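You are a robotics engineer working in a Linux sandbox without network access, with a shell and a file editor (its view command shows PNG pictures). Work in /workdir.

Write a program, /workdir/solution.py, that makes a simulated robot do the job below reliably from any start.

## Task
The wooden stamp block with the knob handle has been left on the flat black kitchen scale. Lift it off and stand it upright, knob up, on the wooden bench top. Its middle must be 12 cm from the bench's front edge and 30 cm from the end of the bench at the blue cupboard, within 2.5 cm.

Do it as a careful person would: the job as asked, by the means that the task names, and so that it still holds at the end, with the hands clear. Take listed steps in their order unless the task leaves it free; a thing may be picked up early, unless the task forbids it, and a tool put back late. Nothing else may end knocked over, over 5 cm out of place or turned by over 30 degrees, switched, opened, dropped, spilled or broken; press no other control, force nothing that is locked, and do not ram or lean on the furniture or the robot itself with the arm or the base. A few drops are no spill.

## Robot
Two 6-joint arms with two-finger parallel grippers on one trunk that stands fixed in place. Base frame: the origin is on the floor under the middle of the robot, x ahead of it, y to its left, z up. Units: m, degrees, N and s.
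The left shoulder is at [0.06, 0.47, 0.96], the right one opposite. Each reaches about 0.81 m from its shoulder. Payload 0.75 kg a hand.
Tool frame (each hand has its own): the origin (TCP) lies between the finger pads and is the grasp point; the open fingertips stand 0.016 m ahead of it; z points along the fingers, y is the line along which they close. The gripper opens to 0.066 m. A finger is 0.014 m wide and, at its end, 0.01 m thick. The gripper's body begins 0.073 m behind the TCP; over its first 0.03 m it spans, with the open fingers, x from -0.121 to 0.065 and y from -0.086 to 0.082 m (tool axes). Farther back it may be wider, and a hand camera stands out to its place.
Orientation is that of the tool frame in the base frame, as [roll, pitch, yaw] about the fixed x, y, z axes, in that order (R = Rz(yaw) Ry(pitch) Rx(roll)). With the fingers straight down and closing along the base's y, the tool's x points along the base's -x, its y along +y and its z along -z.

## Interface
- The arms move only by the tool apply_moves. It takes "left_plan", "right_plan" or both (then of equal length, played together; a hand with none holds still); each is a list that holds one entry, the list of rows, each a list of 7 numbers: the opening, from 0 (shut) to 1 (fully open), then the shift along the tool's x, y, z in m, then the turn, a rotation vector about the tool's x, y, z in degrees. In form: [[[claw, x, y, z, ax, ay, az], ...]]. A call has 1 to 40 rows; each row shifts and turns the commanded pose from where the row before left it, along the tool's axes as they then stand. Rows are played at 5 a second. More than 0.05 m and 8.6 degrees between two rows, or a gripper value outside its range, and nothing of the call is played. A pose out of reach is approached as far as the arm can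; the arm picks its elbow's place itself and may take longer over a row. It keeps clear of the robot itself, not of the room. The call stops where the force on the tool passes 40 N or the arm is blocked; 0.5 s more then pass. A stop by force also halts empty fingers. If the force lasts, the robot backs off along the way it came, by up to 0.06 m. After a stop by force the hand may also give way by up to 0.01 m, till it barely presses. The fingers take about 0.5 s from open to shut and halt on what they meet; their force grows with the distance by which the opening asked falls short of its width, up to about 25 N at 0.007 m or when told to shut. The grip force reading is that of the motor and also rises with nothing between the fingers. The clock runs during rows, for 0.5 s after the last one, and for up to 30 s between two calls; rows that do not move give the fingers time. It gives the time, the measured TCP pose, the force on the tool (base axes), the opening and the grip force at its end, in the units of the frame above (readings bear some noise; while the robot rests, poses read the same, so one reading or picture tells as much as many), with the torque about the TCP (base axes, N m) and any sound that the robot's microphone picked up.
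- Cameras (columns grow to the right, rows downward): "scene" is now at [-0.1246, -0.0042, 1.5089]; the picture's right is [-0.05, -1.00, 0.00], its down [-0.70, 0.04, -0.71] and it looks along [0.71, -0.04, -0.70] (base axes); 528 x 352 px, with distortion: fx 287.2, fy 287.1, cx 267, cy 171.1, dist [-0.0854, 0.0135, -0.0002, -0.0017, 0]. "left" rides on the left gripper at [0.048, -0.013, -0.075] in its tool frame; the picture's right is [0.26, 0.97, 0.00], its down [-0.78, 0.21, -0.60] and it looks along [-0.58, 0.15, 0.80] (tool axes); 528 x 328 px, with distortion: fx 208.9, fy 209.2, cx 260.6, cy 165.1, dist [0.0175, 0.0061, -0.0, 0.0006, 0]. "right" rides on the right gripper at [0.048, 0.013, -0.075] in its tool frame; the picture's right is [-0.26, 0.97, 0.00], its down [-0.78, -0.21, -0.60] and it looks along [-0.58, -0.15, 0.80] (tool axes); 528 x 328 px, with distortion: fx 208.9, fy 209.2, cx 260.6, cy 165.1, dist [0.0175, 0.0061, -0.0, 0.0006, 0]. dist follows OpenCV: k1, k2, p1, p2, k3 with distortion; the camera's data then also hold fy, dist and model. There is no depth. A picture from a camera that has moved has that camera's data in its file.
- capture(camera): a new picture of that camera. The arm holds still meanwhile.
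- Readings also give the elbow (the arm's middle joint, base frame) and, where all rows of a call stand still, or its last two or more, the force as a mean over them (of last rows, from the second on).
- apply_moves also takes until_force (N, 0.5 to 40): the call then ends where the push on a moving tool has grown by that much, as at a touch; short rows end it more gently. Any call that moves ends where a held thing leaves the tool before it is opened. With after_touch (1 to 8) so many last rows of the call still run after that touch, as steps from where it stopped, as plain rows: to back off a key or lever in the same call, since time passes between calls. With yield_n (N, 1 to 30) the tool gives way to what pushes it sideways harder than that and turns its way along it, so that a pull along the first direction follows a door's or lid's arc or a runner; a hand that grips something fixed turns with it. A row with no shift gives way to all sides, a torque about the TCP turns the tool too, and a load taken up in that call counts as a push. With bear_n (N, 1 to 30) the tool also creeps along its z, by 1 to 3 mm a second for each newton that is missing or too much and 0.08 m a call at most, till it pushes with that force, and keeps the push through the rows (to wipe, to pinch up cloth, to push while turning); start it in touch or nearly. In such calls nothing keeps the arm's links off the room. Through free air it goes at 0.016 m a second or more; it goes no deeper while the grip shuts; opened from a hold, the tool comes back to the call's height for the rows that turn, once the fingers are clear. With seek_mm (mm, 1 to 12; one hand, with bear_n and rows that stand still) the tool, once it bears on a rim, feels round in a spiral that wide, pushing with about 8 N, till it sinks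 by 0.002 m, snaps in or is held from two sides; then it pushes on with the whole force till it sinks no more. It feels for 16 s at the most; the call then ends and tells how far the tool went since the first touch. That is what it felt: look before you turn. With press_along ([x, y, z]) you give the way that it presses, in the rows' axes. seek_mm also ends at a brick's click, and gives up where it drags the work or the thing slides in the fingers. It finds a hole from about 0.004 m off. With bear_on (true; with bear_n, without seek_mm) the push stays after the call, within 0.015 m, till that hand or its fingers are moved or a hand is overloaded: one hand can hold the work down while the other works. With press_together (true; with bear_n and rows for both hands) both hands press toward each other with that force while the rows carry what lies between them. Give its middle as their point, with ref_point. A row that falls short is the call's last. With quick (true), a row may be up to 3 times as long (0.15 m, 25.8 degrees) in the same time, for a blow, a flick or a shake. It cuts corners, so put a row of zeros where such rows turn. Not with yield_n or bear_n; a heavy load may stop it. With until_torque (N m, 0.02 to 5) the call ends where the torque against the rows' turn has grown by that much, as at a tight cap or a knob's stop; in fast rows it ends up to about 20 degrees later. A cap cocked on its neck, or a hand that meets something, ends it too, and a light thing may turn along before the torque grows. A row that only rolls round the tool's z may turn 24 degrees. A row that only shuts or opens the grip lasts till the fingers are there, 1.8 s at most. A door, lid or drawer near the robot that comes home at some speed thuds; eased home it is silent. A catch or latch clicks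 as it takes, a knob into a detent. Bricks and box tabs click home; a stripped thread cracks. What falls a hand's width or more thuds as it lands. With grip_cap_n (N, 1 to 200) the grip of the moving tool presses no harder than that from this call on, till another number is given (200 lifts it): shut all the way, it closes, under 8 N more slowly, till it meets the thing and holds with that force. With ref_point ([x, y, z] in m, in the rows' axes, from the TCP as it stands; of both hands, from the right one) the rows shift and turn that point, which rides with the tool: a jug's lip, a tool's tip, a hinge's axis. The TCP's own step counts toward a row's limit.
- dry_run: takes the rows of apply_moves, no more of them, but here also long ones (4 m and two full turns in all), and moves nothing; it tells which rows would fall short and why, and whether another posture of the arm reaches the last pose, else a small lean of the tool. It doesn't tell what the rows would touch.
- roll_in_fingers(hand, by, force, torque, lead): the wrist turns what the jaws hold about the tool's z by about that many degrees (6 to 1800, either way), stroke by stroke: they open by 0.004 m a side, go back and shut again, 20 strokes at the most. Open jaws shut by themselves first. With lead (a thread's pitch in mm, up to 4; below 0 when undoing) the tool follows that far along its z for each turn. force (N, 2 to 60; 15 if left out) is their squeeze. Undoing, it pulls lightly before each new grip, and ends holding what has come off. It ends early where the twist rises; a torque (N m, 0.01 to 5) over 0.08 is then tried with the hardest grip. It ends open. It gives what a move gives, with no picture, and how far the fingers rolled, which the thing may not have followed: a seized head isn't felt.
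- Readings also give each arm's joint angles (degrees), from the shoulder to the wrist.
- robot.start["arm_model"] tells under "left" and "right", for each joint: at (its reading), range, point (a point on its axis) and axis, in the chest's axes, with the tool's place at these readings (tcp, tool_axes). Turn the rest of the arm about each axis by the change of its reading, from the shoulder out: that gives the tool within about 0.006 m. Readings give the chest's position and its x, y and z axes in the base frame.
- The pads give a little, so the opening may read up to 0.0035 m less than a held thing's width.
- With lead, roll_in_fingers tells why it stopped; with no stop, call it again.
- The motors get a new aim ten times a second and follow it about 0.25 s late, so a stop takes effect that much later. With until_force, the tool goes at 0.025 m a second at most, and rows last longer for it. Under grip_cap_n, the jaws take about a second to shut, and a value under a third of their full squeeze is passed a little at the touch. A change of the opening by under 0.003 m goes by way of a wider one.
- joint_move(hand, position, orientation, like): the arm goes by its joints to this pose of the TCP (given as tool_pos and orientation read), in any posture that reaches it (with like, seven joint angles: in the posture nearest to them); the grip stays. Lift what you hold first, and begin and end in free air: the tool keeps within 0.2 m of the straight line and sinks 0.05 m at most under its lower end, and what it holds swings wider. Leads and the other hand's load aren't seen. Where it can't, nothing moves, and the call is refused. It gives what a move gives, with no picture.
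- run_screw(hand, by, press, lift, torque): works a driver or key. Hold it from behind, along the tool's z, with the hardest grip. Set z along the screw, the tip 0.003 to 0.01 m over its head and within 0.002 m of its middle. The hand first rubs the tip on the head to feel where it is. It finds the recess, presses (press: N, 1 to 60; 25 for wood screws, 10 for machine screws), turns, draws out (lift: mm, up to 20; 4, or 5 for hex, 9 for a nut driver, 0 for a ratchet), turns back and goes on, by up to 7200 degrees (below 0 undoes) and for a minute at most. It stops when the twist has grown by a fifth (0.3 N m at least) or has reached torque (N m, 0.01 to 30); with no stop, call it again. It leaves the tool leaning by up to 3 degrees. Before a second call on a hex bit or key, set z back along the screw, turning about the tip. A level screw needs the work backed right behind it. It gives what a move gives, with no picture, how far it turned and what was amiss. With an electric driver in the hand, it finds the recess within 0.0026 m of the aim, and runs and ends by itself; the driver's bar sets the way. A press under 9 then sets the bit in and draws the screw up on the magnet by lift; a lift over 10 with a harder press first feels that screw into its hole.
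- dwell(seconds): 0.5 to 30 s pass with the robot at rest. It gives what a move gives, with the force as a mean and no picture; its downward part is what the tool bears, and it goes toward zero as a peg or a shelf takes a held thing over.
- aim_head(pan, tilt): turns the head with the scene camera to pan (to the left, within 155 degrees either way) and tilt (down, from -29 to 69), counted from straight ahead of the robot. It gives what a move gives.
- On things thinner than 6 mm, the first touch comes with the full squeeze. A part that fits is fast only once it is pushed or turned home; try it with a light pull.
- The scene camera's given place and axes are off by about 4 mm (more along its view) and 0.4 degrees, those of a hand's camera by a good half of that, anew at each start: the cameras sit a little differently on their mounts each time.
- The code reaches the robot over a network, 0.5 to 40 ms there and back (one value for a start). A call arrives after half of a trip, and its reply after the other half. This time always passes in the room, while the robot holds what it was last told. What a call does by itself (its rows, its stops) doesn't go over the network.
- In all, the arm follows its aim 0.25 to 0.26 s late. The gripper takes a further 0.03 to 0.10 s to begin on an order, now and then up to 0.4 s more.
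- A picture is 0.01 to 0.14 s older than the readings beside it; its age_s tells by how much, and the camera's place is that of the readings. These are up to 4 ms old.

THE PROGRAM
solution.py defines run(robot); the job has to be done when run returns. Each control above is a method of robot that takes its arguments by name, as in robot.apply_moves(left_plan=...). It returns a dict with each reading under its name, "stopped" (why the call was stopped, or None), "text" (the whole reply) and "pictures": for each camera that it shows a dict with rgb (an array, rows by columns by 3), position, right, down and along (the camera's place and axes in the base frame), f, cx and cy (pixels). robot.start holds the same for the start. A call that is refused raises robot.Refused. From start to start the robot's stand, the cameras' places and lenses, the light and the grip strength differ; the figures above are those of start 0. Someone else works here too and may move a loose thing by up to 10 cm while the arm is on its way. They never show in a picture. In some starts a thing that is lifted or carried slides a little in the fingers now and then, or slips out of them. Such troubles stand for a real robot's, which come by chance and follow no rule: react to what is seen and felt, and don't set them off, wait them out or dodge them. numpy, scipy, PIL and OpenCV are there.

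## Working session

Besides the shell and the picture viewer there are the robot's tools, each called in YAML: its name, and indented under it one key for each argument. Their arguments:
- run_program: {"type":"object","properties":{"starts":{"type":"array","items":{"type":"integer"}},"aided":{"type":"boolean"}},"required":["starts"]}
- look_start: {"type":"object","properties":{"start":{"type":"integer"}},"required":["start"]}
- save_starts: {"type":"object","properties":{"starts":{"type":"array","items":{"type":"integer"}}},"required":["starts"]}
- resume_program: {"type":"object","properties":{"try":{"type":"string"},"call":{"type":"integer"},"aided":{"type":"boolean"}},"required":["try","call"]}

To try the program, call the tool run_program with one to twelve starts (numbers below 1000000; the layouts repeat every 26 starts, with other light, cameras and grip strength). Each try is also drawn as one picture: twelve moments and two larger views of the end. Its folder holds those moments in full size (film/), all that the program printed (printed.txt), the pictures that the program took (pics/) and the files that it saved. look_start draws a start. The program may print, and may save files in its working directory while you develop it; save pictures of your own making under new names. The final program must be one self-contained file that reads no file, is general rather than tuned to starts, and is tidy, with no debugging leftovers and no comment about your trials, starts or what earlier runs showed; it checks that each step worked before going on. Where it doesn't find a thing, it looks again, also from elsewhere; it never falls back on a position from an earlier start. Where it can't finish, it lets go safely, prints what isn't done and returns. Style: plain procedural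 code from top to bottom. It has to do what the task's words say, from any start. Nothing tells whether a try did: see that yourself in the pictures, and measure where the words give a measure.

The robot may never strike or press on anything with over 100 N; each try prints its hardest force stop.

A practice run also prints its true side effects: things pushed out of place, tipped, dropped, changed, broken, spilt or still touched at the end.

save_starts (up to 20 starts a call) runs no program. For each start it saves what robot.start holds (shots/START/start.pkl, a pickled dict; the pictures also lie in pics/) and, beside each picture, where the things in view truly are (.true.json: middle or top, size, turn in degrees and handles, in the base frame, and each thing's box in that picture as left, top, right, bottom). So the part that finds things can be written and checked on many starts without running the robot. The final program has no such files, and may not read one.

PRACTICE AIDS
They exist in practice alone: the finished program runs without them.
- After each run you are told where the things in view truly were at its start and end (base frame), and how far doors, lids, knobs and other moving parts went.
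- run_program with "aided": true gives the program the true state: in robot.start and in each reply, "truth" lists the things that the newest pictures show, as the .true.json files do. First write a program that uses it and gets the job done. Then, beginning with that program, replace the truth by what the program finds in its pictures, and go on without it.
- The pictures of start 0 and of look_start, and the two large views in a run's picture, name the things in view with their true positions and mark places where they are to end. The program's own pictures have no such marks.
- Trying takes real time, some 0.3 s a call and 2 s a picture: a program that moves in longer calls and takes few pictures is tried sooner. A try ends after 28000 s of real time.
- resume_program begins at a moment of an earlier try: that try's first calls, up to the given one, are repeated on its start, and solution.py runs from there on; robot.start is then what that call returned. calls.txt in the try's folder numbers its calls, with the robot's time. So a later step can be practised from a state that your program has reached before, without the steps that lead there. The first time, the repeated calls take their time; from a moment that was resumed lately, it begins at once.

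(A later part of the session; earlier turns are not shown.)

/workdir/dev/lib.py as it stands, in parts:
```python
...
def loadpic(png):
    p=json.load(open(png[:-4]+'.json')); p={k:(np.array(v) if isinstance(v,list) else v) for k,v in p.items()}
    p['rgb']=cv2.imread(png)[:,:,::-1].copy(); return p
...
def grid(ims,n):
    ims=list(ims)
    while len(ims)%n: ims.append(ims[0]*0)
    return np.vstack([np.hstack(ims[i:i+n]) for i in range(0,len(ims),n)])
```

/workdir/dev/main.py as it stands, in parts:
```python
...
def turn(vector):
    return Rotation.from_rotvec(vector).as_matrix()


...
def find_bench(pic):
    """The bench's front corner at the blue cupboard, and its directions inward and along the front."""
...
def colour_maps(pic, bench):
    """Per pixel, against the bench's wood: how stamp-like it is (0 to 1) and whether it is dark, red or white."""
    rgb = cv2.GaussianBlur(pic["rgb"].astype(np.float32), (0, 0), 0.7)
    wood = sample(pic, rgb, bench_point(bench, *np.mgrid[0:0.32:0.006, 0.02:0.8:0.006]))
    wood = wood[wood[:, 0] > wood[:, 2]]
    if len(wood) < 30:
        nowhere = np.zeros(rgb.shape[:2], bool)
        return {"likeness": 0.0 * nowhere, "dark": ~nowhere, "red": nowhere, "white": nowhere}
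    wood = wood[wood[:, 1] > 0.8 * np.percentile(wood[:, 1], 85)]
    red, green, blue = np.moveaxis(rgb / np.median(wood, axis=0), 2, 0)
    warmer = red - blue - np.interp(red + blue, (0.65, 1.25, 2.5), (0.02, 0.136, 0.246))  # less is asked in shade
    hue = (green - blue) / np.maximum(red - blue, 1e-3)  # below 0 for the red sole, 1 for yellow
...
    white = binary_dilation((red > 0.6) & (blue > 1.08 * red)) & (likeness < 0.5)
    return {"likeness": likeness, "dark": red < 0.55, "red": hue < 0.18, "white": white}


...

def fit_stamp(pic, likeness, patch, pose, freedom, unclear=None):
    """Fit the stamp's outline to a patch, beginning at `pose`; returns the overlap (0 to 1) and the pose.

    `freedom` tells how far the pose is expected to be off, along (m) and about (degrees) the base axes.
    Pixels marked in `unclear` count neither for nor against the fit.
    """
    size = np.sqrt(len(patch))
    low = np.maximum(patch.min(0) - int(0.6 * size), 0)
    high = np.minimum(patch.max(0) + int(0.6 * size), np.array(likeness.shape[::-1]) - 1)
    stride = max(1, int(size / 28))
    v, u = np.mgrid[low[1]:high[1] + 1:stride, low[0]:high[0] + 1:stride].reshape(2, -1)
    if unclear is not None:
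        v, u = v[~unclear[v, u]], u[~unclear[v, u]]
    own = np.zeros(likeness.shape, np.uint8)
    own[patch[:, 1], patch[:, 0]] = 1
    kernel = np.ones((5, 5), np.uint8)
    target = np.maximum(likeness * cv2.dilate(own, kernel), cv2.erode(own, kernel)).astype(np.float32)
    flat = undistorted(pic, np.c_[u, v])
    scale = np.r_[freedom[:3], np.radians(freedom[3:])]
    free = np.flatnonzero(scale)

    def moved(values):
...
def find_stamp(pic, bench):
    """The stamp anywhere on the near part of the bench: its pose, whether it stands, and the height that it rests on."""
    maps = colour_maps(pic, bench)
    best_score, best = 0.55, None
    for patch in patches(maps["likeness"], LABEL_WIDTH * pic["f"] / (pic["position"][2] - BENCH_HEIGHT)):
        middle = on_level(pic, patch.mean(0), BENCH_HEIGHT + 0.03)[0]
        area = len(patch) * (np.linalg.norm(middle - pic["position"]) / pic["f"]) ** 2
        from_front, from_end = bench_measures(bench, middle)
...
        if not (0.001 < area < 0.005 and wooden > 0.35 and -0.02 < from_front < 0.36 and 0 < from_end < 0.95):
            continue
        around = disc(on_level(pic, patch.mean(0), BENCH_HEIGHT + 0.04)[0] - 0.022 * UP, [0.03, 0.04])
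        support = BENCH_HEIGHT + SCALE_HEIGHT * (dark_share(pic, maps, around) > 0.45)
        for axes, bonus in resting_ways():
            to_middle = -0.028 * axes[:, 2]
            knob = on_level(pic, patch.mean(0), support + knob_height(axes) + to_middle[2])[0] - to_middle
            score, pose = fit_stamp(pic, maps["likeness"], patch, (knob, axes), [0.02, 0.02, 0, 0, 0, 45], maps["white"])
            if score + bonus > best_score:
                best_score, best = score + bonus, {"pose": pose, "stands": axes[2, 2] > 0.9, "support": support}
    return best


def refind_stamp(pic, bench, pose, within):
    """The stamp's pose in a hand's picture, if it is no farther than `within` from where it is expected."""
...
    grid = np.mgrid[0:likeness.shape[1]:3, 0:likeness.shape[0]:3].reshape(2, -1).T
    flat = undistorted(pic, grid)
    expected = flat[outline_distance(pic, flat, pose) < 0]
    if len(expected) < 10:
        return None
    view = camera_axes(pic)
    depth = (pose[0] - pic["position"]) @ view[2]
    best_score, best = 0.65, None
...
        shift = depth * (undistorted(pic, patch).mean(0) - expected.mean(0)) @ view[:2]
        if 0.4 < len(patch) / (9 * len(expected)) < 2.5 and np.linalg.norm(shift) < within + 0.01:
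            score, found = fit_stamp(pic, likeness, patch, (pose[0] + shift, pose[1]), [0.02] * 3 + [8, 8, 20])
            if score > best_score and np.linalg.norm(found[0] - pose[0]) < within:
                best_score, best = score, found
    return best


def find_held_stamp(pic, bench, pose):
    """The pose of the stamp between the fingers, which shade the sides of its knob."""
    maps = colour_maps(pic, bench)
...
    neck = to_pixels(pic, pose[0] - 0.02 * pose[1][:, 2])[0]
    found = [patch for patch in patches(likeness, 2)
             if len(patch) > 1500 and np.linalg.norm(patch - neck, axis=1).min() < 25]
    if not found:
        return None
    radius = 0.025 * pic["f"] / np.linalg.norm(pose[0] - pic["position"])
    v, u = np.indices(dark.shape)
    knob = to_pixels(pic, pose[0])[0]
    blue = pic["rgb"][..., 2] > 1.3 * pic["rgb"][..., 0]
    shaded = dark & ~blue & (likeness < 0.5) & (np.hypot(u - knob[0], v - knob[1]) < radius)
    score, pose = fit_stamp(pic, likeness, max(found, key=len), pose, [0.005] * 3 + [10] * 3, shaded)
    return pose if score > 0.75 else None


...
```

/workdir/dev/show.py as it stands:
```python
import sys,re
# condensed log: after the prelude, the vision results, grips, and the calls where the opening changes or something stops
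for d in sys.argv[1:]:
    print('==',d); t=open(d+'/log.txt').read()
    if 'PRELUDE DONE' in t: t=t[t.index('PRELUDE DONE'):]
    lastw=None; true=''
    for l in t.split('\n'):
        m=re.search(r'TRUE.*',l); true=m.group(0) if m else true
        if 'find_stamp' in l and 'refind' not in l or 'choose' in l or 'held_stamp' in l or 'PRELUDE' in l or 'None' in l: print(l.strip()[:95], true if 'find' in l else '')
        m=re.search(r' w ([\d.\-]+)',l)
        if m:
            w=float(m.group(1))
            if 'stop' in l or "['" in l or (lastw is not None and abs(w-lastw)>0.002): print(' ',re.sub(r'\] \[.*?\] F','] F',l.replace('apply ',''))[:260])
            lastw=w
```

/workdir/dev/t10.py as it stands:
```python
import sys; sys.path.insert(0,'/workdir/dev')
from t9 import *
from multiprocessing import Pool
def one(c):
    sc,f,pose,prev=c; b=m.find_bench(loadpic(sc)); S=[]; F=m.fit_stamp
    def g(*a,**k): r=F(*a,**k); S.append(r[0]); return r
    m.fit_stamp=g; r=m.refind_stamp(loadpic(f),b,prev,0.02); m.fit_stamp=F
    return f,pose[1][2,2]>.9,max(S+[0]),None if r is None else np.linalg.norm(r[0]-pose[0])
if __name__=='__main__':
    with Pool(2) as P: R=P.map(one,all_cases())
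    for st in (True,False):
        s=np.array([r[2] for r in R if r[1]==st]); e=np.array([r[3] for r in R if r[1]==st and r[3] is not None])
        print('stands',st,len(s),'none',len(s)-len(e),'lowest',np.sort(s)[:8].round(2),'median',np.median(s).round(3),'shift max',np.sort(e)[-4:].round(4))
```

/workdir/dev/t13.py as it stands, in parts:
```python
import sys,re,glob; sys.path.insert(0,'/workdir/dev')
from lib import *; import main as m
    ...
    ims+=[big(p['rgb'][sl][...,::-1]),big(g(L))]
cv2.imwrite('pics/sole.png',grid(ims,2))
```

run_program:
  starts: [10,12,13,15,16,17]
  aided: true

```text
start 10: the program ran to its end; ended at 87 s after 74 calls; force stops 0; side effects: none; picture: runs/016_start10/film.png
truly, at the start (base frame, m): rubber stamp middle [0.462, 0.2, 0.957], turned 0.0 degrees; packing bench top top [0.619, 0.4, 0.9], turned -90.0 degrees; kitchen scale tare button middle [0.358, 0.145, 0.919], slid to -0.0 (shut 0.0, open 0.002); kitchen scale middle [0.444, 0.2, 0.909], turned -90.0 degrees; lot card middle [0.384, 0.43, 0.901], turned -90.0 degrees; large sizing ring middle [0.66, 0.136, 0.949], turned 0.0 degrees; lot card middle [0.394, 0.58, 0.901], turned -86.0 degrees; marker pen middle [0.674, 0.3, 0.909], turned -82.0 degrees; right packing bench drawer middle [0.492, 0.071, 0.778], slid to 0.0 (shut 0.0, open 0.415); small onion middle [0.657, -0.094, 0.938], turned 0.0 degrees; ink pad middle [0.584, 0.54, 0.908], turned 0.0 degrees; onion middle [0.666, -0.024, 0.941], turned 0.0 degrees; onion middle [0.664, -0.191, 0.939], turned 0.0 degrees
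truly, at the end (base frame, m): rubber stamp middle [0.416, -0.048, 0.939], turned -122.0 degrees; packing bench top top [0.619, 0.4, 0.9], turned -90.0 degrees; lot card middle [0.384, 0.43, 0.901], turned -90.0 degrees; lot card middle [0.394, 0.58, 0.901], turned -86.0 degrees; kitchen scale middle [0.444, 0.2, 0.909], turned -90.0 degrees; ink pad middle [0.584, 0.54, 0.908], turned 0.0 degrees
truly, parts that move: kitchen scale tare button slides from 0 (shut) to 2 (open) mm: -0 at the start, -0 to -0 on the way, -0 at the end; right packing bench drawer slides from 0 (shut) to 415 (open) mm: 0 at the start, 0 to 0 on the way, 0 at the end
Done: the stamp stands 12.1 cm from the front edge and 29.8 cm from the end at the cupboard.

start 12: the program ran to its end; ended at 100 s after 82 calls; force stops 0; side effects: none; picture: runs/016_start12/film.png
truly, at the start (base frame, m): rubber stamp middle [0.462, 0.2, 0.957], turned 0.0 degrees; packing bench top top [0.619, 0.4, 0.9], turned -90.0 degrees; kitchen scale tare button middle [0.358, 0.145, 0.919], slid to -0.0 (shut 0.0, open 0.002); lot card middle [0.394, 0.58, 0.901], turned -86.0 degrees; microfibre cloth middle [0.485, 0.969, 0.903]; kitchen scale middle [0.444, 0.2, 0.909], turned -90.0 degrees; left packing bench drawer middle [0.492, 0.729, 0.778], slid to 0.0 (shut 0.0, open 0.415); lot card middle [0.384, 0.43, 0.901], turned -90.0 degrees; right packing bench drawer middle [0.492, 0.071, 0.778], slid to 0.0 (shut 0.0, open 0.415); small onion middle [0.657, -0.094, 0.938], turned 0.0 degrees; onion middle [0.666, -0.024, 0.941], turned 0.0 degrees; scrubbing brush middle [0.674, 0.733, 0.942], turned -90.0 degrees; ink pad middle [0.584, 0.54, 0.908], turned 0.0 degrees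; onion middle [0.664, -0.191, 0.939], turned 0.0 degrees; large sizing ring middle [0.66, 0.136, 0.949], turned 0.0 degrees
truly, at the end (base frame, m): rubber stamp middle [0.413, -0.047, 0.939], turned -127.0 degrees; packing bench top top [0.619, 0.4, 0.9], turned -90.0 degrees; lot card middle [0.384, 0.43, 0.901], turned -90.0 degrees; lot card middle [0.394, 0.58, 0.901], turned -86.0 degrees; kitchen scale middle [0.444, 0.2, 0.909], turned -90.0 degrees; kitchen scale tare button middle [0.358, 0.145, 0.919], slid to -0.0 (shut 0.0, open 0.002); ink pad middle [0.584, 0.54, 0.908], turned 0.0 degrees
truly, parts that move: kitchen scale tare button slides from 0 (shut) to 2 (open) mm: -0 at the start, -0 to -0 on the way, -0 at the end; left packing bench drawer slides from 0 (shut) to 415 (open) mm: 0 at the start, 0 to 0 on the way, 0 at the end; right packing bench drawer slides from 0 (shut) to 415 (open) mm: 0 at the start, 0 to 0 on the way, 0 at the end
Attempt 1: the hand did not find the stamp where it had been seen.
Done: the stamp stands 11.8 cm from the front edge and 30.1 cm from the end at the cupboard.

start 13: the program ran to its end; ended at 202 s after 122 calls; force stops 0; side effects: none; picture: runs/016_start13/film.png
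truly, at the start (base frame, m): rubber stamp middle [0.462, 0.2, 0.957], turned 0.0 degrees; packing bench top top [0.619, 0.4, 0.9], turned -90.0 degrees; lot card middle [0.394, 0.58, 0.901], turned -86.0 degrees; kitchen scale tare button middle [0.358, 0.145, 0.919], slid to -0.0 (shut 0.0, open 0.002); microfibre cloth middle [0.485, 0.969, 0.903]; left packing bench drawer middle [0.492, 0.729, 0.778], slid to 0.0 (shut 0.0, open 0.415); kitchen scale middle [0.444, 0.2, 0.909], turned -90.0 degrees; lot card middle [0.384, 0.43, 0.901], turned -90.0 degrees; scrubbing brush middle [0.674, 0.733, 0.942], turned -90.0 degrees; small onion middle [0.657, -0.094, 0.938], turned 0.0 degrees; ink pad middle [0.584, 0.54, 0.908], turned 0.0 degrees; right packing bench drawer middle [0.492, 0.071, 0.778], slid to 0.0 (shut 0.0, open 0.415); onion middle [0.666, -0.024, 0.941], turned 0.0 degrees; onion middle [0.664, -0.191, 0.939], turned 0.0 degrees
truly, at the end (base frame, m): rubber stamp middle [0.47, 0.19, 0.934], turned -69.0 degrees; packing bench top top [0.619, 0.4, 0.9], turned -90.0 degrees; lot card middle [0.384, 0.43, 0.901], turned -90.0 degrees; lot card middle [0.394, 0.58, 0.901], turned -86.0 degrees; kitchen scale middle [0.444, 0.2, 0.909], turned -90.0 degrees; kitchen scale tare button middle [0.358, 0.145, 0.919], slid to -0.0 (shut 0.0, open 0.002); ink pad middle [0.584, 0.54, 0.908], turned 0.0 degrees
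truly, parts that move: kitchen scale tare button slides from 0 (shut) to 2 (open) mm: -0 at the start, -0 to -0 on the way, -0 at the end; left packing bench drawer slides from 0 (shut) to 415 (open) mm: 0 at the start, 0 to 0 on the way, 0 at the end; right packing bench drawer slides from 0 (shut) to 415 (open) mm: 0 at the start, 0 to 0 on the way, 0 at the end
Attempt 1: the hand did not find the stamp where it had been seen.
Attempt 2: the hand did not find the stamp where it had been seen.
Attempt 3: the hand did not find the stamp where it had been seen.
Attempt 4: the hand did not find the stamp where it had been seen.
Attempt 5: the hand did not find the stamp where it had been seen.
Attempt 6: the hand did not find the stamp where it had been seen.
Attempt 7: the hand did not find the stamp where it had been seen.
Attempt 8: the hand did not find the stamp where it had been seen.
Attempt 9: the hand did not find the stamp where it had been seen.
Attempt 10: the hand did not find the stamp where it had been seen.
Not done: the stamp lies 17.8 cm from the front edge and 54.7 cm from the end at the cupboard.

start 15: the program ran to its end; ended at 89 s after 71 calls; force stops 0; side effects: none; picture: runs/016_start15/film.png
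truly, at the start (base frame, m): rubber stamp middle [0.462, 0.2, 0.957], turned 0.0 degrees; packing bench top top [0.619, 0.4, 0.9], turned -90.0 degrees; kitchen scale middle [0.444, 0.2, 0.909], turned -90.0 degrees; kitchen scale tare button middle [0.358, 0.145, 0.919], slid to -0.0 (shut 0.0, open 0.002); lot card middle [0.384, 0.43, 0.901], turned -90.0 degrees; large sizing ring middle [0.66, 0.136, 0.949], turned 0.0 degrees; marker pen middle [0.674, 0.3, 0.909], turned -82.0 degrees; lot card middle [0.394, 0.58, 0.901], turned -86.0 degrees; ink pad middle [0.584, 0.54, 0.908], turned 0.0 degrees; right packing bench drawer middle [0.492, 0.071, 0.778], slid to 0.0 (shut 0.0, open 0.415); small onion middle [0.657, -0.094, 0.938], turned 0.0 degrees; onion middle [0.666, -0.024, 0.941], turned 0.0 degrees; onion middle [0.664, -0.191, 0.939], turned 0.0 degrees; pen middle [0.754, 0.46, 0.905], turned -78.0 degrees; lid middle [0.824, 0.23, 0.996], turned -90.0 degrees
truly, at the end (base frame, m): rubber stamp middle [0.412, -0.048, 0.939], turned -124.0 degrees; packing bench top top [0.619, 0.4, 0.9], turned -90.0 degrees; lot card middle [0.384, 0.43, 0.901], turned -90.0 degrees; lot card middle [0.394, 0.58, 0.901], turned -86.0 degrees; kitchen scale middle [0.444, 0.2, 0.909], turned -90.0 degrees; kitchen scale tare button middle [0.358, 0.145, 0.919], slid to -0.0 (shut 0.0, open 0.002); ink pad middle [0.584, 0.54, 0.908], turned 0.0 degrees
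truly, parts that move: kitchen scale tare button slides from 0 (shut) to 2 (open) mm: -0 at the start, -0 to -0 on the way, -0 at the end; right packing bench drawer slides from 0 (shut) to 415 (open) mm: 0 at the start, 0 to 0 on the way, 0 at the end
Done: the stamp stands 11.9 cm from the front edge and 30.1 cm from the end at the cupboard.

start 16: the program ran to its end; ended at 91 s after 73 calls; force stops 0; side effects: none; picture: runs/016_start16/film.png
truly, at the start (base frame, m): rubber stamp middle [0.462, 0.2, 0.957], turned 0.0 degrees; packing bench top top [0.619, 0.4, 0.9], turned -90.0 degrees; kitchen scale middle [0.444, 0.2, 0.909], turned -90.0 degrees; kitchen scale tare button middle [0.358, 0.145, 0.919], slid to -0.0 (shut 0.0, open 0.002); lot card middle [0.384, 0.43, 0.901], turned -90.0 degrees; large sizing ring middle [0.66, 0.136, 0.949], turned 0.0 degrees; marker pen middle [0.674, 0.3, 0.909], turned -82.0 degrees; lot card middle [0.394, 0.58, 0.901], turned -86.0 degrees; right packing bench drawer middle [0.492, 0.071, 0.778], slid to 0.0 (shut 0.0, open 0.415); ink pad middle [0.584, 0.54, 0.908], turned 0.0 degrees; small onion middle [0.657, -0.094, 0.938], turned 0.0 degrees; onion middle [0.666, -0.024, 0.941], turned 0.0 degrees; onion middle [0.664, -0.191, 0.939], turned 0.0 degrees
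truly, at the end (base frame, m): rubber stamp middle [0.416, -0.052, 0.939], turned -125.0 degrees; packing bench top top [0.619, 0.4, 0.9], turned -90.0 degrees; lot card middle [0.384, 0.43, 0.901], turned -90.0 degrees; lot card middle [0.394, 0.58, 0.901], turned -86.0 degrees; kitchen scale middle [0.444, 0.2, 0.909], turned -90.0 degrees; ink pad middle [0.584, 0.54, 0.908], turned 0.0 degrees
truly, parts that move: kitchen scale tare button slides from 0 (shut) to 2 (open) mm: -0 at the start, -0 to -0 on the way, -0 at the end; right packing bench drawer slides from 0 (shut) to 415 (open) mm: 0 at the start, 0 to 0 on the way, 0 at the end
Done: the stamp stands 12.2 cm from the front edge and 29.6 cm from the end at the cupboard.

start 17: the program ran to its end; ended at 90 s after 75 calls; force stops 0; side effects: none; picture: runs/016_start17/film.png
truly, at the start (base frame, m): rubber stamp middle [0.462, 0.2, 0.957], turned 0.0 degrees; packing bench top top [0.619, 0.4, 0.9], turned -90.0 degrees; lot card middle [0.394, 0.58, 0.901], turned -86.0 degrees; kitchen scale tare button middle [0.358, 0.145, 0.919], slid to -0.0 (shut 0.0, open 0.002); microfibre cloth middle [0.485, 0.969, 0.903]; kitchen scale middle [0.444, 0.2, 0.909], turned -90.0 degrees; left packing bench drawer middle [0.492, 0.729, 0.778], slid to 0.0 (shut 0.0, open 0.415); lot card middle [0.384, 0.43, 0.901], turned -90.0 degrees; right packing bench drawer middle [0.492, 0.071, 0.778], slid to 0.0 (shut 0.0, open 0.415); small onion middle [0.657, -0.094, 0.938], turned 0.0 degrees; scrubbing brush middle [0.674, 0.733, 0.942], turned -90.0 degrees; onion middle [0.666, -0.024, 0.941], turned 0.0 degrees; ink pad middle [0.584, 0.54, 0.908], turned 0.0 degrees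; onion middle [0.664, -0.191, 0.939], turned 0.0 degrees
truly, at the end (base frame, m): rubber stamp middle [0.419, -0.042, 0.939], turned -127.0 degrees; packing bench top top [0.619, 0.4, 0.9], turned -90.0 degrees; lot card middle [0.384, 0.43, 0.901], turned -90.0 degrees; lot card middle [0.394, 0.58, 0.901], turned -86.0 degrees; kitchen scale middle [0.444, 0.2, 0.909], turned -90.0 degrees; kitchen scale tare button middle [0.358, 0.145, 0.919], slid to -0.0 (shut 0.0, open 0.002); ink pad middle [0.584, 0.54, 0.908], turned 0.0 degrees
truly, parts that move: kitchen scale tare button slides from 0 (shut) to 2 (open) mm: -0 at the start, -0 to -0 on the way, -0 at the end; left packing bench drawer slides from 0 (shut) to 415 (open) mm: 0 at the start, 0 to 0 on the way, 0 at the end; right packing bench drawer slides from 0 (shut) to 415 (open) mm: 0 at the start, 0 to 0 on the way, 0 at the end
Done: the stamp stands 12.2 cm from the front edge and 30.1 cm from the end at the cupboard.
```

```bash
cd /workdir && sed -n '/PRELUDE/,$p' runs/016_start13/log.txt | head -24 | cut -c1-200; python dev/show.py runs/016_start12 | head -8| cut -c1-200;  ls runs/016_start13/pics/*.png | sed -n 8,18p | xargs -n1 basename | tr '\n' ' '
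cat > dev/t16.py <<'E'
import sys; sys.path.insert(0,'/workdir/dev')
from lib import *; import main as m
b=m.find_bench(loadpic(sys.argv[1])); ims=[]
for f in sys.argv[2:]:
    p=loadpic(f); M=m.colour_maps(p,b)
    ims+=[p['rgb'][...,::-1],np.repeat((np.maximum(M['likeness'],.3*M['white'])*255).astype(np.uint8)[...,None],3,2)]
cv2.imwrite('pics/sole.png',grid(ims,2))
E
python dev/t16.py $(ls runs/016_start13/pics/*_scene.png | sed -n 3p) $(ls runs/016_start13/pics/*_left.png | sed -n 6,7p)
```

```text
PRELUDE DONE 0.1 -1 -75
22 joint r 28.7 [0.2208, -0.3994, 1.1167] [-179.5, -1.0, -179.8] F [2.7, 2.1, 2.0] w 0.066    TRUE [0.491, 0.198, 0.934] yaw -69.0 tilt 89
23 joint l 29.4 [0.2722, 0.4389, 1.1156] [179.9, -1.3, 179.8] F [7.2, -1.8, 6.7] w 0.0659    TRUE [0.491, 0.198, 0.934] yaw -69.0 tilt 89
25 capture scene  TRUE [0.491, 0.198, 0.934] yaw -69.0 tilt 89
    find_bench [ 0.3095 -0.3499  0.9   ]
    find_stamp [0.5109 0.2051 0.9331] axis [54. 20.] yaw 110 stands False on 0.918
    choose_grips left [20. 40.  0.] [-110   40    0]
26 apply l 35.5 [0.4243, 0.178, 1.0145] [179.1, 39.2, -160.5] F [-7.9, 11.8, -4.2] w 0.0659    TRUE [0.491, 0.198, 0.934] yaw -69.0 tilt 89
27 capture left  TRUE [0.491, 0.198, 0.934] yaw -69.0 tilt 89
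    refind_stamp None
28 apply l 38.1 [0.3635, 0.2097, 1.0883] [177.6, 39.5, -161.3] F [6.0, -13.2, 4.6] w 0.0659    TRUE [0.491, 0.198, 0.934] yaw -69.0 tilt 89
29 joint l 39.8 [0.2743, 0.4395, 1.116] [179.7, -1.0, 179.9] F [9.7, -1.7, 5.1] w 0.0659    TRUE [0.491, 0.198, 0.934] yaw -69.0 tilt 89
31 capture scene  TRUE [0.491, 0.198, 0.934] yaw -69.0 tilt 89
    find_bench [ 0.3095 -0.3499  0.9   ]
    find_stamp [0.5112 0.2051 0.9331] axis [54. 20.] yaw 110 stands False on 0.918
    choose_grips left [20. 40.  0.] [-110   40    0]
32 apply l 46.1 [0.424, 0.1764, 1.0141] [178.9, 39.1, -160.5] F [-7.1, 11.6, -4.0] w 0.0659    TRUE [0.491, 0.198, 0.934] yaw -69.0 tilt 89
33 capture left  TRUE [0.491, 0.198, 0.934] yaw -69.0 tilt 89
    refind_stamp None
34 apply l 48.8 [0.3627, 0.2105, 1.0874] [177.2, 39.4, -161.6] F [6.9, -12.6, 5.0] w 0.0659    TRUE [0.491, 0.198, 0.934] yaw -69.0 tilt 89
35 joint l 50.5 [0.2742, 0.4398, 1.1165] [179.7, -0.8, 179.8] F [9.9, -1.9, 5.3] w 0.0659    TRUE [0.491, 0.198, 0.934] yaw -69.0 tilt 89
37 capture scene  TRUE [0.491, 0.198, 0.934] yaw -69.0 tilt 89
    find_bench [ 0.3095 -0.3499  0.9   ]
    find_stamp [0.4667 0.1893 0.979 ] axis [0. 0.] yaw 106 stands True on 0.918
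== runs/016_start12
PRELUDE DONE 0.1 -1 30 
find_stamp [0.4643 0.2197 0.9331] axis [-26.  51.] yaw -152 stands False on 0.918 TRUE [0.451, 0.223, 0.934] yaw 27.0 tilt 89
choose_grips left [-62.  42.   0.] [-36.  46. 180.] 
refind_stamp None TRUE [0.4, 0.247, 0.934] yaw 20.0 tilt 89
find_stamp [0.4114 0.2447 0.9331] axis [-22.  53.] yaw -157 stands False on 0.918 TRUE [0.4, 0.247, 0.934] yaw 20.0 tilt 89
choose_grips left [-67.  42.   0.] [-36.  46. 180.] 
  42 l 51.7 [0.41, 0.2452, 0.9384] F [-12.9, 4.3, 0.1] w 0.0298    TRUE [0.406, 0.248, 0.934] yaw 15.0 tilt 89
013_left.png 029_scene.png 032_left.png 037_scene.png 040_left.png 045_scene.png 047_left.png 052_left.png 054_left.png 059_scene.png 061_left.png 
```

View /workdir/pics/sole.png

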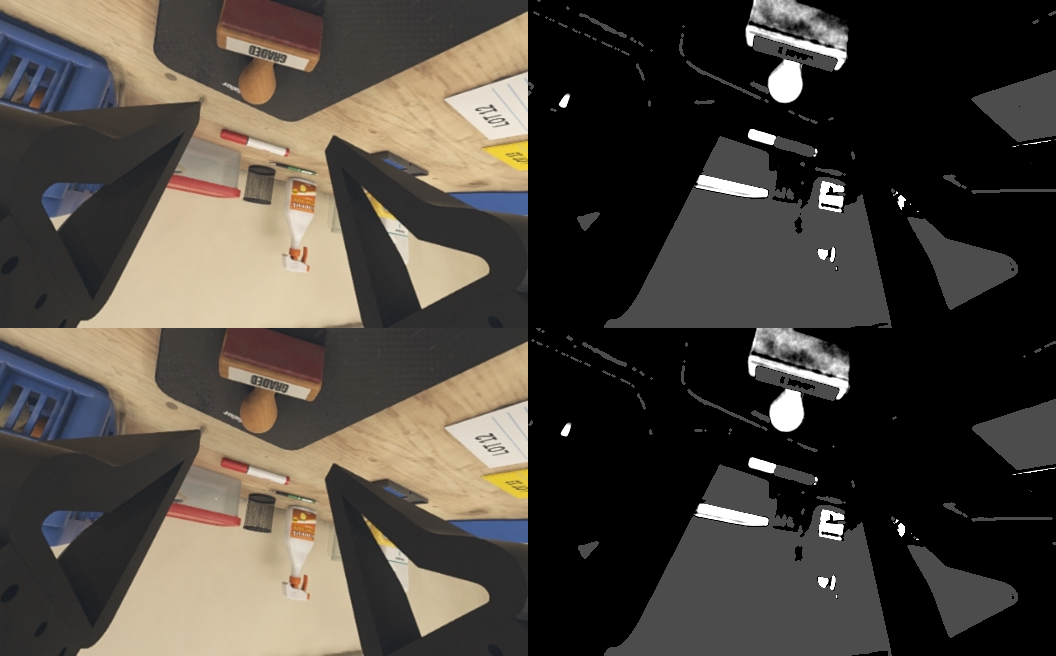

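```bash
cd /workdir && cp dev/main.py dev/main_v4.py && python - <<'E'
s=open('dev/main.py').read()
def rep(a,b):
    global s
    assert s.count(a)==1,a
    s=s.replace(a,b)
rep('''    warmer = red - blue - np.interp(red + blue, (0.65, 1.25, 2.5), (0.02, 0.136, 0.246))  # less is asked in shade
    hue = (green - blue) / np.maximum(red - blue, 1e-3)  # below 0 for the red sole, 1 for yellow
    likeness = np.clip(0.5 + warmer / (0.06 * (red + blue + 0.3)), 0, 1) * (hue < 0.85)
''','''    least = np.minimum(green, blue)
    warmer = red - least - np.interp(red + least, (0.65, 1.25, 2.5), (0.02, 0.136, 0.246))  # less is asked in shade
    hue = (green - least) / np.maximum(red - least, 1e-3)  # 0 is red like the sole, 1 is yellow
    likeness = np.clip(0.5 + warmer / (0.06 * (red + least + 0.3)), 0, 1) * (hue < 0.85)
''')
rep('''def fit_stamp(pic, likeness, patch, pose, freedom, unclear=None):''','''def fit_stamp(pic, likeness, unclear, patch, pose, freedom):''')
rep('''    if unclear is not None:
        v, u = v[~unclear[v, u]], u[~unclear[v, u]]
''','''    v, u = v[~unclear[v, u]], u[~unclear[v, u]]
''')
rep('''fit_stamp(pic, maps["likeness"], patch, (knob, axes), [0.02, 0.02, 0, 0, 0, 45], maps["white"])''','''fit_stamp(pic, maps["likeness"], maps["white"], patch, (knob, axes), [0.02, 0.02, 0, 0, 0, 45])''')
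rep('''    likeness = colour_maps(pic, bench)["likeness"]
''','''    maps = colour_maps(pic, bench)
    likeness, label = maps["likeness"], maps["white"]
''')
rep('''fit_stamp(pic, likeness, patch, (pose[0] + shift, pose[1]), [0.02] * 3 + [8, 8, 20])''','''fit_stamp(pic, likeness, label, patch, (pose[0] + shift, pose[1]), [0.02] * 3 + [8, 8, 20])''')
rep('''fit_stamp(pic, likeness, max(found, key=len), pose, [0.005] * 3 + [10] * 3, shaded)''','''fit_stamp(pic, likeness, shaded, max(found, key=len), pose, [0.005] * 3 + [10] * 3)''')
open('dev/main.py','w').write(s)
E
cat > dev/t17.py <<'E'
# first hand look after each head look, from the true pose as the head would give it
import sys,re,glob,os; sys.path.insert(0,'/workdir/dev')
from lib import *; import main as m
from multiprocessing import Pool
def cases(d):
    pics=sorted(glob.glob(d+'/pics/*.png'))[3:]; out=[]; i=-1; pose=None; seen=set()
    for l in open(d+'/log.txt').read().split('\n'):
        if ' capture ' in l:
            i+=1
            if 'scene' in l: sc=pics[i]
            t=re.search(r'TRUE \[(.*?)\] yaw (\S+) tilt (\S+)',l)
        r=re.match(r'\s+find_stamp \[(.*?)\] axis \[(.*?)\] yaw (\S+) stands (\S+)',l)
        if r:
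            R=m.turn(np.radians(float(r.group(3)))*m.UP)
            if r.group(4)=='False': R=R@m.turn([np.pi/2,0,0])
            pose=(np.array(r.group(1).split(),float),R)
        if 'refind_stamp' in l and pose is not None:
            if t:
                k=np.array(t.group(1).split(','),float)
                if np.linalg.norm(k-pose[0])<.025 and (float(t.group(3))<20)==(pose[1][2,2]>.9) and t.group(0) not in seen: out.append((sc,pics[i],pose)); seen.add(t.group(0))
            pose=None
    return out
def one(c):
    sc,f,pose=c; b=m.find_bench(loadpic(sc)); S=[]; F=m.fit_stamp
    def g(*a,**k): r=F(*a,**k); S.append(r[0]); return r
    m.fit_stamp=g; r=m.refind_stamp(loadpic(f),b,pose,0.04); m.fit_stamp=F
    return f,pose[1][2,2]>.9,round(max(S+[0]),2),None if r is None else (r[0]-pose[0]).round(3)
if __name__=='__main__':
    C=[c for d in sorted(glob.glob('runs/0*')) if os.path.exists(d+'/log.txt') and d[5:8]>='009' for c in cases(d)]
    with Pool(2) as P: R=P.map(one,C)
    for r in R:
        if r[3] is None or r[2]<.85: print(*r)
    print(len(R))
E
python dev/t17.py; python dev/t10.py; python dev/t5.py;  python dev/t16.py $(ls runs/016_start13/pics/*_scene.png | sed -n 3p) runs/016_start13/pics/032_left.png runs/016_start13/pics/029_scene.png 2>&1 | tail -1; python dev/t16.py $(ls runs/016_start13/pics/*_scene.png | sed -n 3p) runs/016_start13/pics/0{32,13}_left.png
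```

```text
runs/011_start5/pics/062_left.png True 0.84 [ 0.001  0.014 -0.009]
runs/015_start10/pics/053_left.png False 0.67 [-0.021 -0.023 -0.007]
runs/016_start10/pics/032_left.png False 0.82 [-0.008 -0.012  0.012]
runs/016_start17/pics/062_left.png True 0.81 [ 0.01   0.001 -0.004]
104
stands True 368 none 1 lowest [0.8  0.81 0.84 0.84 0.85 0.86 0.86 0.86] median 0.965 shift max [0.0099 0.011  0.0129 0.0159]
stands False 118 none 0 lowest [0.68 0.79 0.81 0.82 0.84 0.86 0.86 0.86] median 0.935 shift max [0.0181 0.0192 0.0194 0.0198]
91 none 2 mean [-1.2  0.4 -0.3  0.5 -0.4] sd [2.  2.  1.6 1.8 2.1] tilt max [ 5.7  6.5  8.6  8.9 13.8]
runs/007_start24/pics/018_left.png [ -2.   5.   2.   8. -11.]
runs/008_start28/pics/018_left.png [  1.  -5. -16.  -2.   2.]
runs/008_start33/pics/018_left.png [-6.  6. -1.  0.  6.]
runs/011_start30/pics/097_right.png [-3. -0. -8.  1. -4.]
runs/011_start30/pics/099_right.png [-3.  0. -9.  0. -3.]
runs/012_start4/pics/019_left.png [-0.  1.  0.  5.  4.]
runs/016_start16/pics/072_left.png [ 4. -4. -2.  7. -5.]
runs/016_start16/pics/074_left.png [ 4. -4. -2.  8. -5.]
runs/016_start17/pics/072_left.png None
runs/016_start17/pics/074_left.png None
```

View /workdir/pics/sole.png

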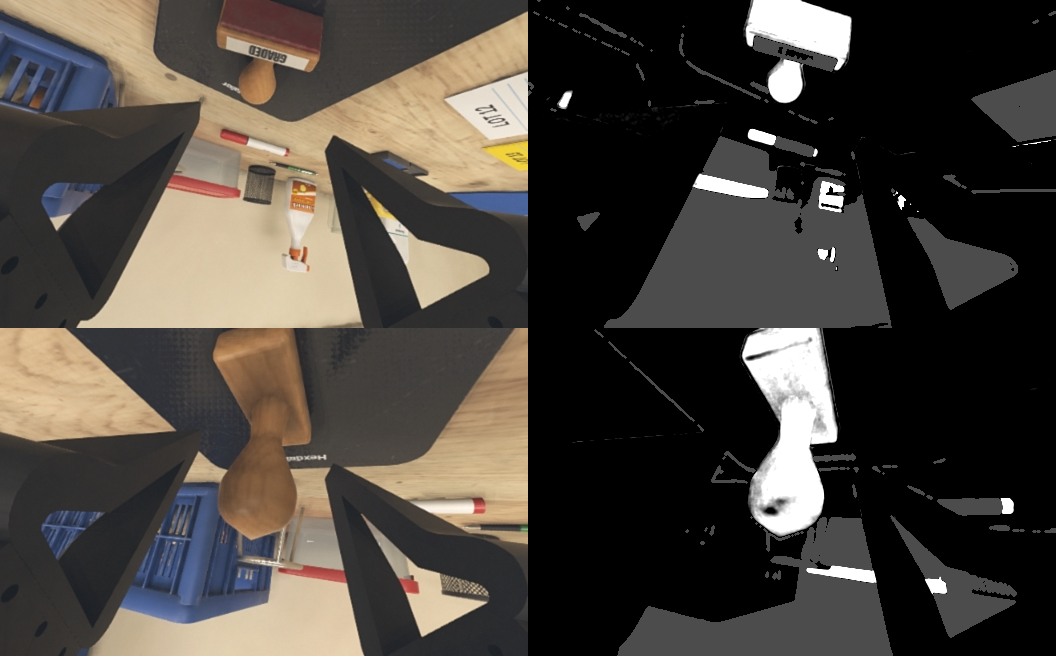

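```bash
cd /workdir && python - <<'E'
s=open('dev/t10.py').read()
s+='''    for r in R:
        if r[3] is None or r[3]>.005 or r[2]<.85: print(r[0][5:],r[1],round(r[2],2),r[3] and round(r[3],4))
'''
open('dev/t10.py','w').write(s)
E
python dev/t10.py; python dev/t16.py $(ls runs/016_start17/pics/*_scene.png | sed -n 3p) runs/016_start17/pics/0{62,72}_left.png runs/016_start16/pics/072_left.png
```

```text
stands True 368 none 1 lowest [0.8  0.81 0.84 0.84 0.85 0.86 0.86 0.86] median 0.965 shift max [0.0099 0.011  0.0129 0.0159]
stands False 118 none 0 lowest [0.68 0.79 0.81 0.82 0.84 0.86 0.86 0.86] median 0.935 shift max [0.0181 0.0192 0.0194 0.0198]
006_start13/pics/006_left.png True 0.94 0.0051
006_start14/pics/006_left.png True 0.97 0.0069
007_start15/pics/006_left.png True 0.97 0.0064
007_start16/pics/006_left.png True 0.96 0.0052
007_start17/pics/006_left.png True 0.95 0.007
007_start18/pics/006_left.png True 0.96 0.0076
007_start19/pics/006_left.png True 0.97 0.0079
007_start20/pics/006_left.png True 0.95 0.0093
007_start21/pics/006_left.png True 0.97 0.0057
007_start22/pics/006_left.png True 0.97 0.0069
007_start23/pics/006_left.png True 0.96 0.0053
007_start24/pics/006_left.png True 0.95 0.0094
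007_start25/pics/006_left.png True 0.96 0.0075
007_start26/pics/006_left.png True 0.97 0.0067
008_start27/pics/006_left.png True 0.95 0.0074
008_start28/pics/006_left.png True 0.94 0.0085
008_start29/pics/006_left.png True 0.97 0.0099
008_start30/pics/006_left.png True 0.94 0.0066
008_start31/pics/006_left.png True 0.95 0.0064
008_start31/pics/009_left.png True 0.97 0.0054
008_start32/pics/006_left.png True 0.96 0.0087
008_start32/pics/009_left.png True 0.97 0.0058
008_start33/pics/006_left.png True 0.95 0.0084
008_start33/pics/013_left.png True 0.98 0.0065
008_start34/pics/006_left.png True 0.96 0.0056
008_start35/pics/006_left.png True 0.96 0.0073
008_start36/pics/006_left.png True 0.96 0.0082
009_start0/pics/007_left.png True 0.96 0.0076
009_start1/pics/006_left.png True 0.96 0.0065
009_start14/pics/006_left.png True 0.96 0.0068
009_start28/pics/006_left.png True 0.94 0.0084
009_start28/pics/026_left.png True 0.94 0.0079
009_start28/pics/046_left.png True 0.96 0.0074
010_start0/pics/006_left.png True 0.97 0.0077
010_start0/pics/031_right.png False 0.95 0.005
010_start0/pics/042_right.png False 0.93 0.0064
010_start0/pics/046_right.png False 0.88 0.0053
010_start0/pics/048_right.png False 0.94 0.0066
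010_start1/pics/006_left.png True 0.97 0.007
010_start1/pics/046_left.png False 0.91 0.0123
010_start1/pics/048_left.png False 0.93 0.0056
010_start2/pics/006_left.png True 0.96 0.0068
010_start3/pics/006_left.png True 0.97 0.0076
010_start3/pics/038_right.png False 0.92 0.0052
010_start3/pics/065_right.png True 0.96 0.005
011_start1/pics/006_left.png True 0.97 0.0069
011_start1/pics/042_left.png False 0.68 0.0038
011_start30/pics/006_left.png True 0.95 0.0065
011_start30/pics/058_right.png True 0.97 0.0061
011_start30/pics/065_right.png True 0.84 0.0017
011_start30/pics/072_right.png True 0.96 0.0078
011_start30/pics/079_right.png True 0.8 0.0013
011_start30/pics/087_right.png True 0.96 0.0074
011_start4/pics/006_left.png True 0.96 0.0073
011_start5/pics/006_left.png True 0.96 0.0064
011_start5/pics/062_left.png True 0.84 0.0039
011_start5/pics/064_left.png True 0.91 0.0074
011_start6/pics/006_left.png True 0.96 0.0089
011_start6/pics/009_left.png True 0.97 0.0053
011_start7/pics/006_left.png True 0.97 0.0069
012_start28/pics/006_left.png True 0.94 0.0063
012_start28/pics/025_left.png True 0.95 0.0058
012_start4/pics/006_left.png True 0.95 0.0058
013_start1/pics/006_left.png True 0.95 0.0053
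013_start3/pics/006_left.png True 0.96 0.0062
014_start1/pics/030_left.png False 0.95 0.0054
014_start2/pics/031_left.png False 0.93 0.0051
014_start2/pics/063_right.png False 0.81 0.0001
014_start3/pics/032_left.png False 0.93 0.0056
014_start5/pics/067_right.png False 0.84 0.0003
015_start7/pics/074_right.png False 0.79 0.001
016_start10/pics/032_left.png False 0.82 0.0019
016_start10/pics/060_left.png True 0.88 0.0083
016_start12/pics/042_left.png False 0.9 0.005
016_start12/pics/071_left.png True 0.86 0.011
016_start13/pics/052_left.png False 0.94 0.0192
016_start13/pics/066_left.png False 0.94 0.0194
016_start13/pics/091_left.png False 0.94 0.0181
016_start13/pics/104_left.png False 0.95 0.0181
016_start13/pics/127_left.png False 0.93 0.0198
016_start15/pics/058_left.png True 0.85 0.0035
016_start15/pics/060_left.png True 0.93 0.005
016_start16/pics/062_left.png True 0.89 0.0159
016_start16/pics/064_left.png True 0.93 None
016_start17/pics/062_left.png True 0.81 0.0129
```

View /workdir/pics/sole.png

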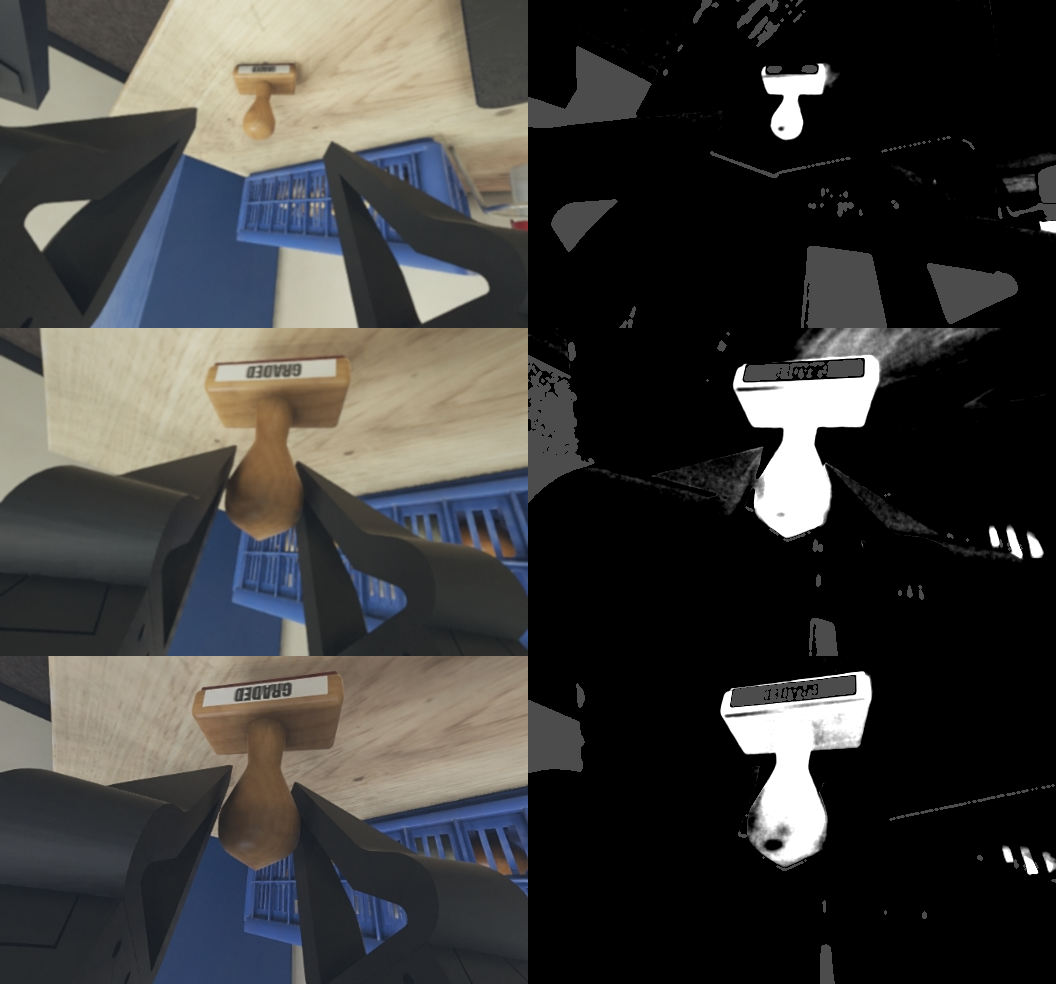

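```bash
cd /workdir && grep -n "maps\[\|likeness" dev/main.py | cut -c1-170
```

```text
177:        return {"likeness": 0.0 * nowhere, "dark": ~nowhere, "red": nowhere, "white": nowhere}
183:    likeness = np.clip(0.5 + warmer / (0.06 * (red + least + 0.3)), 0, 1) * (hue < 0.85)
184:    white = binary_dilation((red > 0.6) & (blue > 1.08 * red)) & (likeness < 0.5)
185:    return {"likeness": likeness, "dark": red < 0.55, "red": hue < 0.18, "white": white}
190:    likeness, dark = sample(pic, maps["likeness"], points), sample(pic, maps["dark"], points)
191:    return dark[likeness < 0.5].sum() / max(1, (likeness < 0.5).sum())
229:def patches(likeness, gap):
231:    solid = binary_fill_holes(cv2.morphologyEx((likeness > 0.5).astype(np.uint8), cv2.MORPH_CLOSE, np.ones((3, 3))))
237:def fit_stamp(pic, likeness, unclear, patch, pose, freedom):
245:    high = np.minimum(patch.max(0) + int(0.6 * size), np.array(likeness.shape[::-1]) - 1)
249:    own = np.zeros(likeness.shape, np.uint8)
252:    target = np.maximum(likeness * cv2.dilate(own, kernel), cv2.erode(own, kernel)).astype(np.float32)
290:    for patch in patches(maps["likeness"], LABEL_WIDTH * pic["f"] / (pic["position"][2] - BENCH_HEIGHT)):
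294:        wooden = 1 - maps["red"][patch[:, 1], patch[:, 0]].mean()
302:            score, pose = fit_stamp(pic, maps["likeness"], maps["white"], patch, (knob, axes), [0.02, 0.02, 0, 0, 0, 45])
311:    likeness, label = maps["likeness"], maps["white"]
312:    grid = np.mgrid[0:likeness.shape[1]:3, 0:likeness.shape[0]:3].reshape(2, -1).T
320:    for patch in patches(likeness, LABEL_WIDTH * pic["f"] / depth):
323:            score, found = fit_stamp(pic, likeness, label, patch, (pose[0] + shift, pose[1]), [0.02] * 3 + [8, 8, 20])
332:    likeness, dark = maps["likeness"], maps["dark"]
334:    found = [patch for patch in patches(likeness, 2)
342:    shaded = dark & ~blue & (likeness < 0.5) & (np.hypot(u - knob[0], v - knob[1]) < radius)
343:    score, pose = fit_stamp(pic, likeness, shaded, max(found, key=len), pose, [0.005] * 3 + [10] * 3)
```

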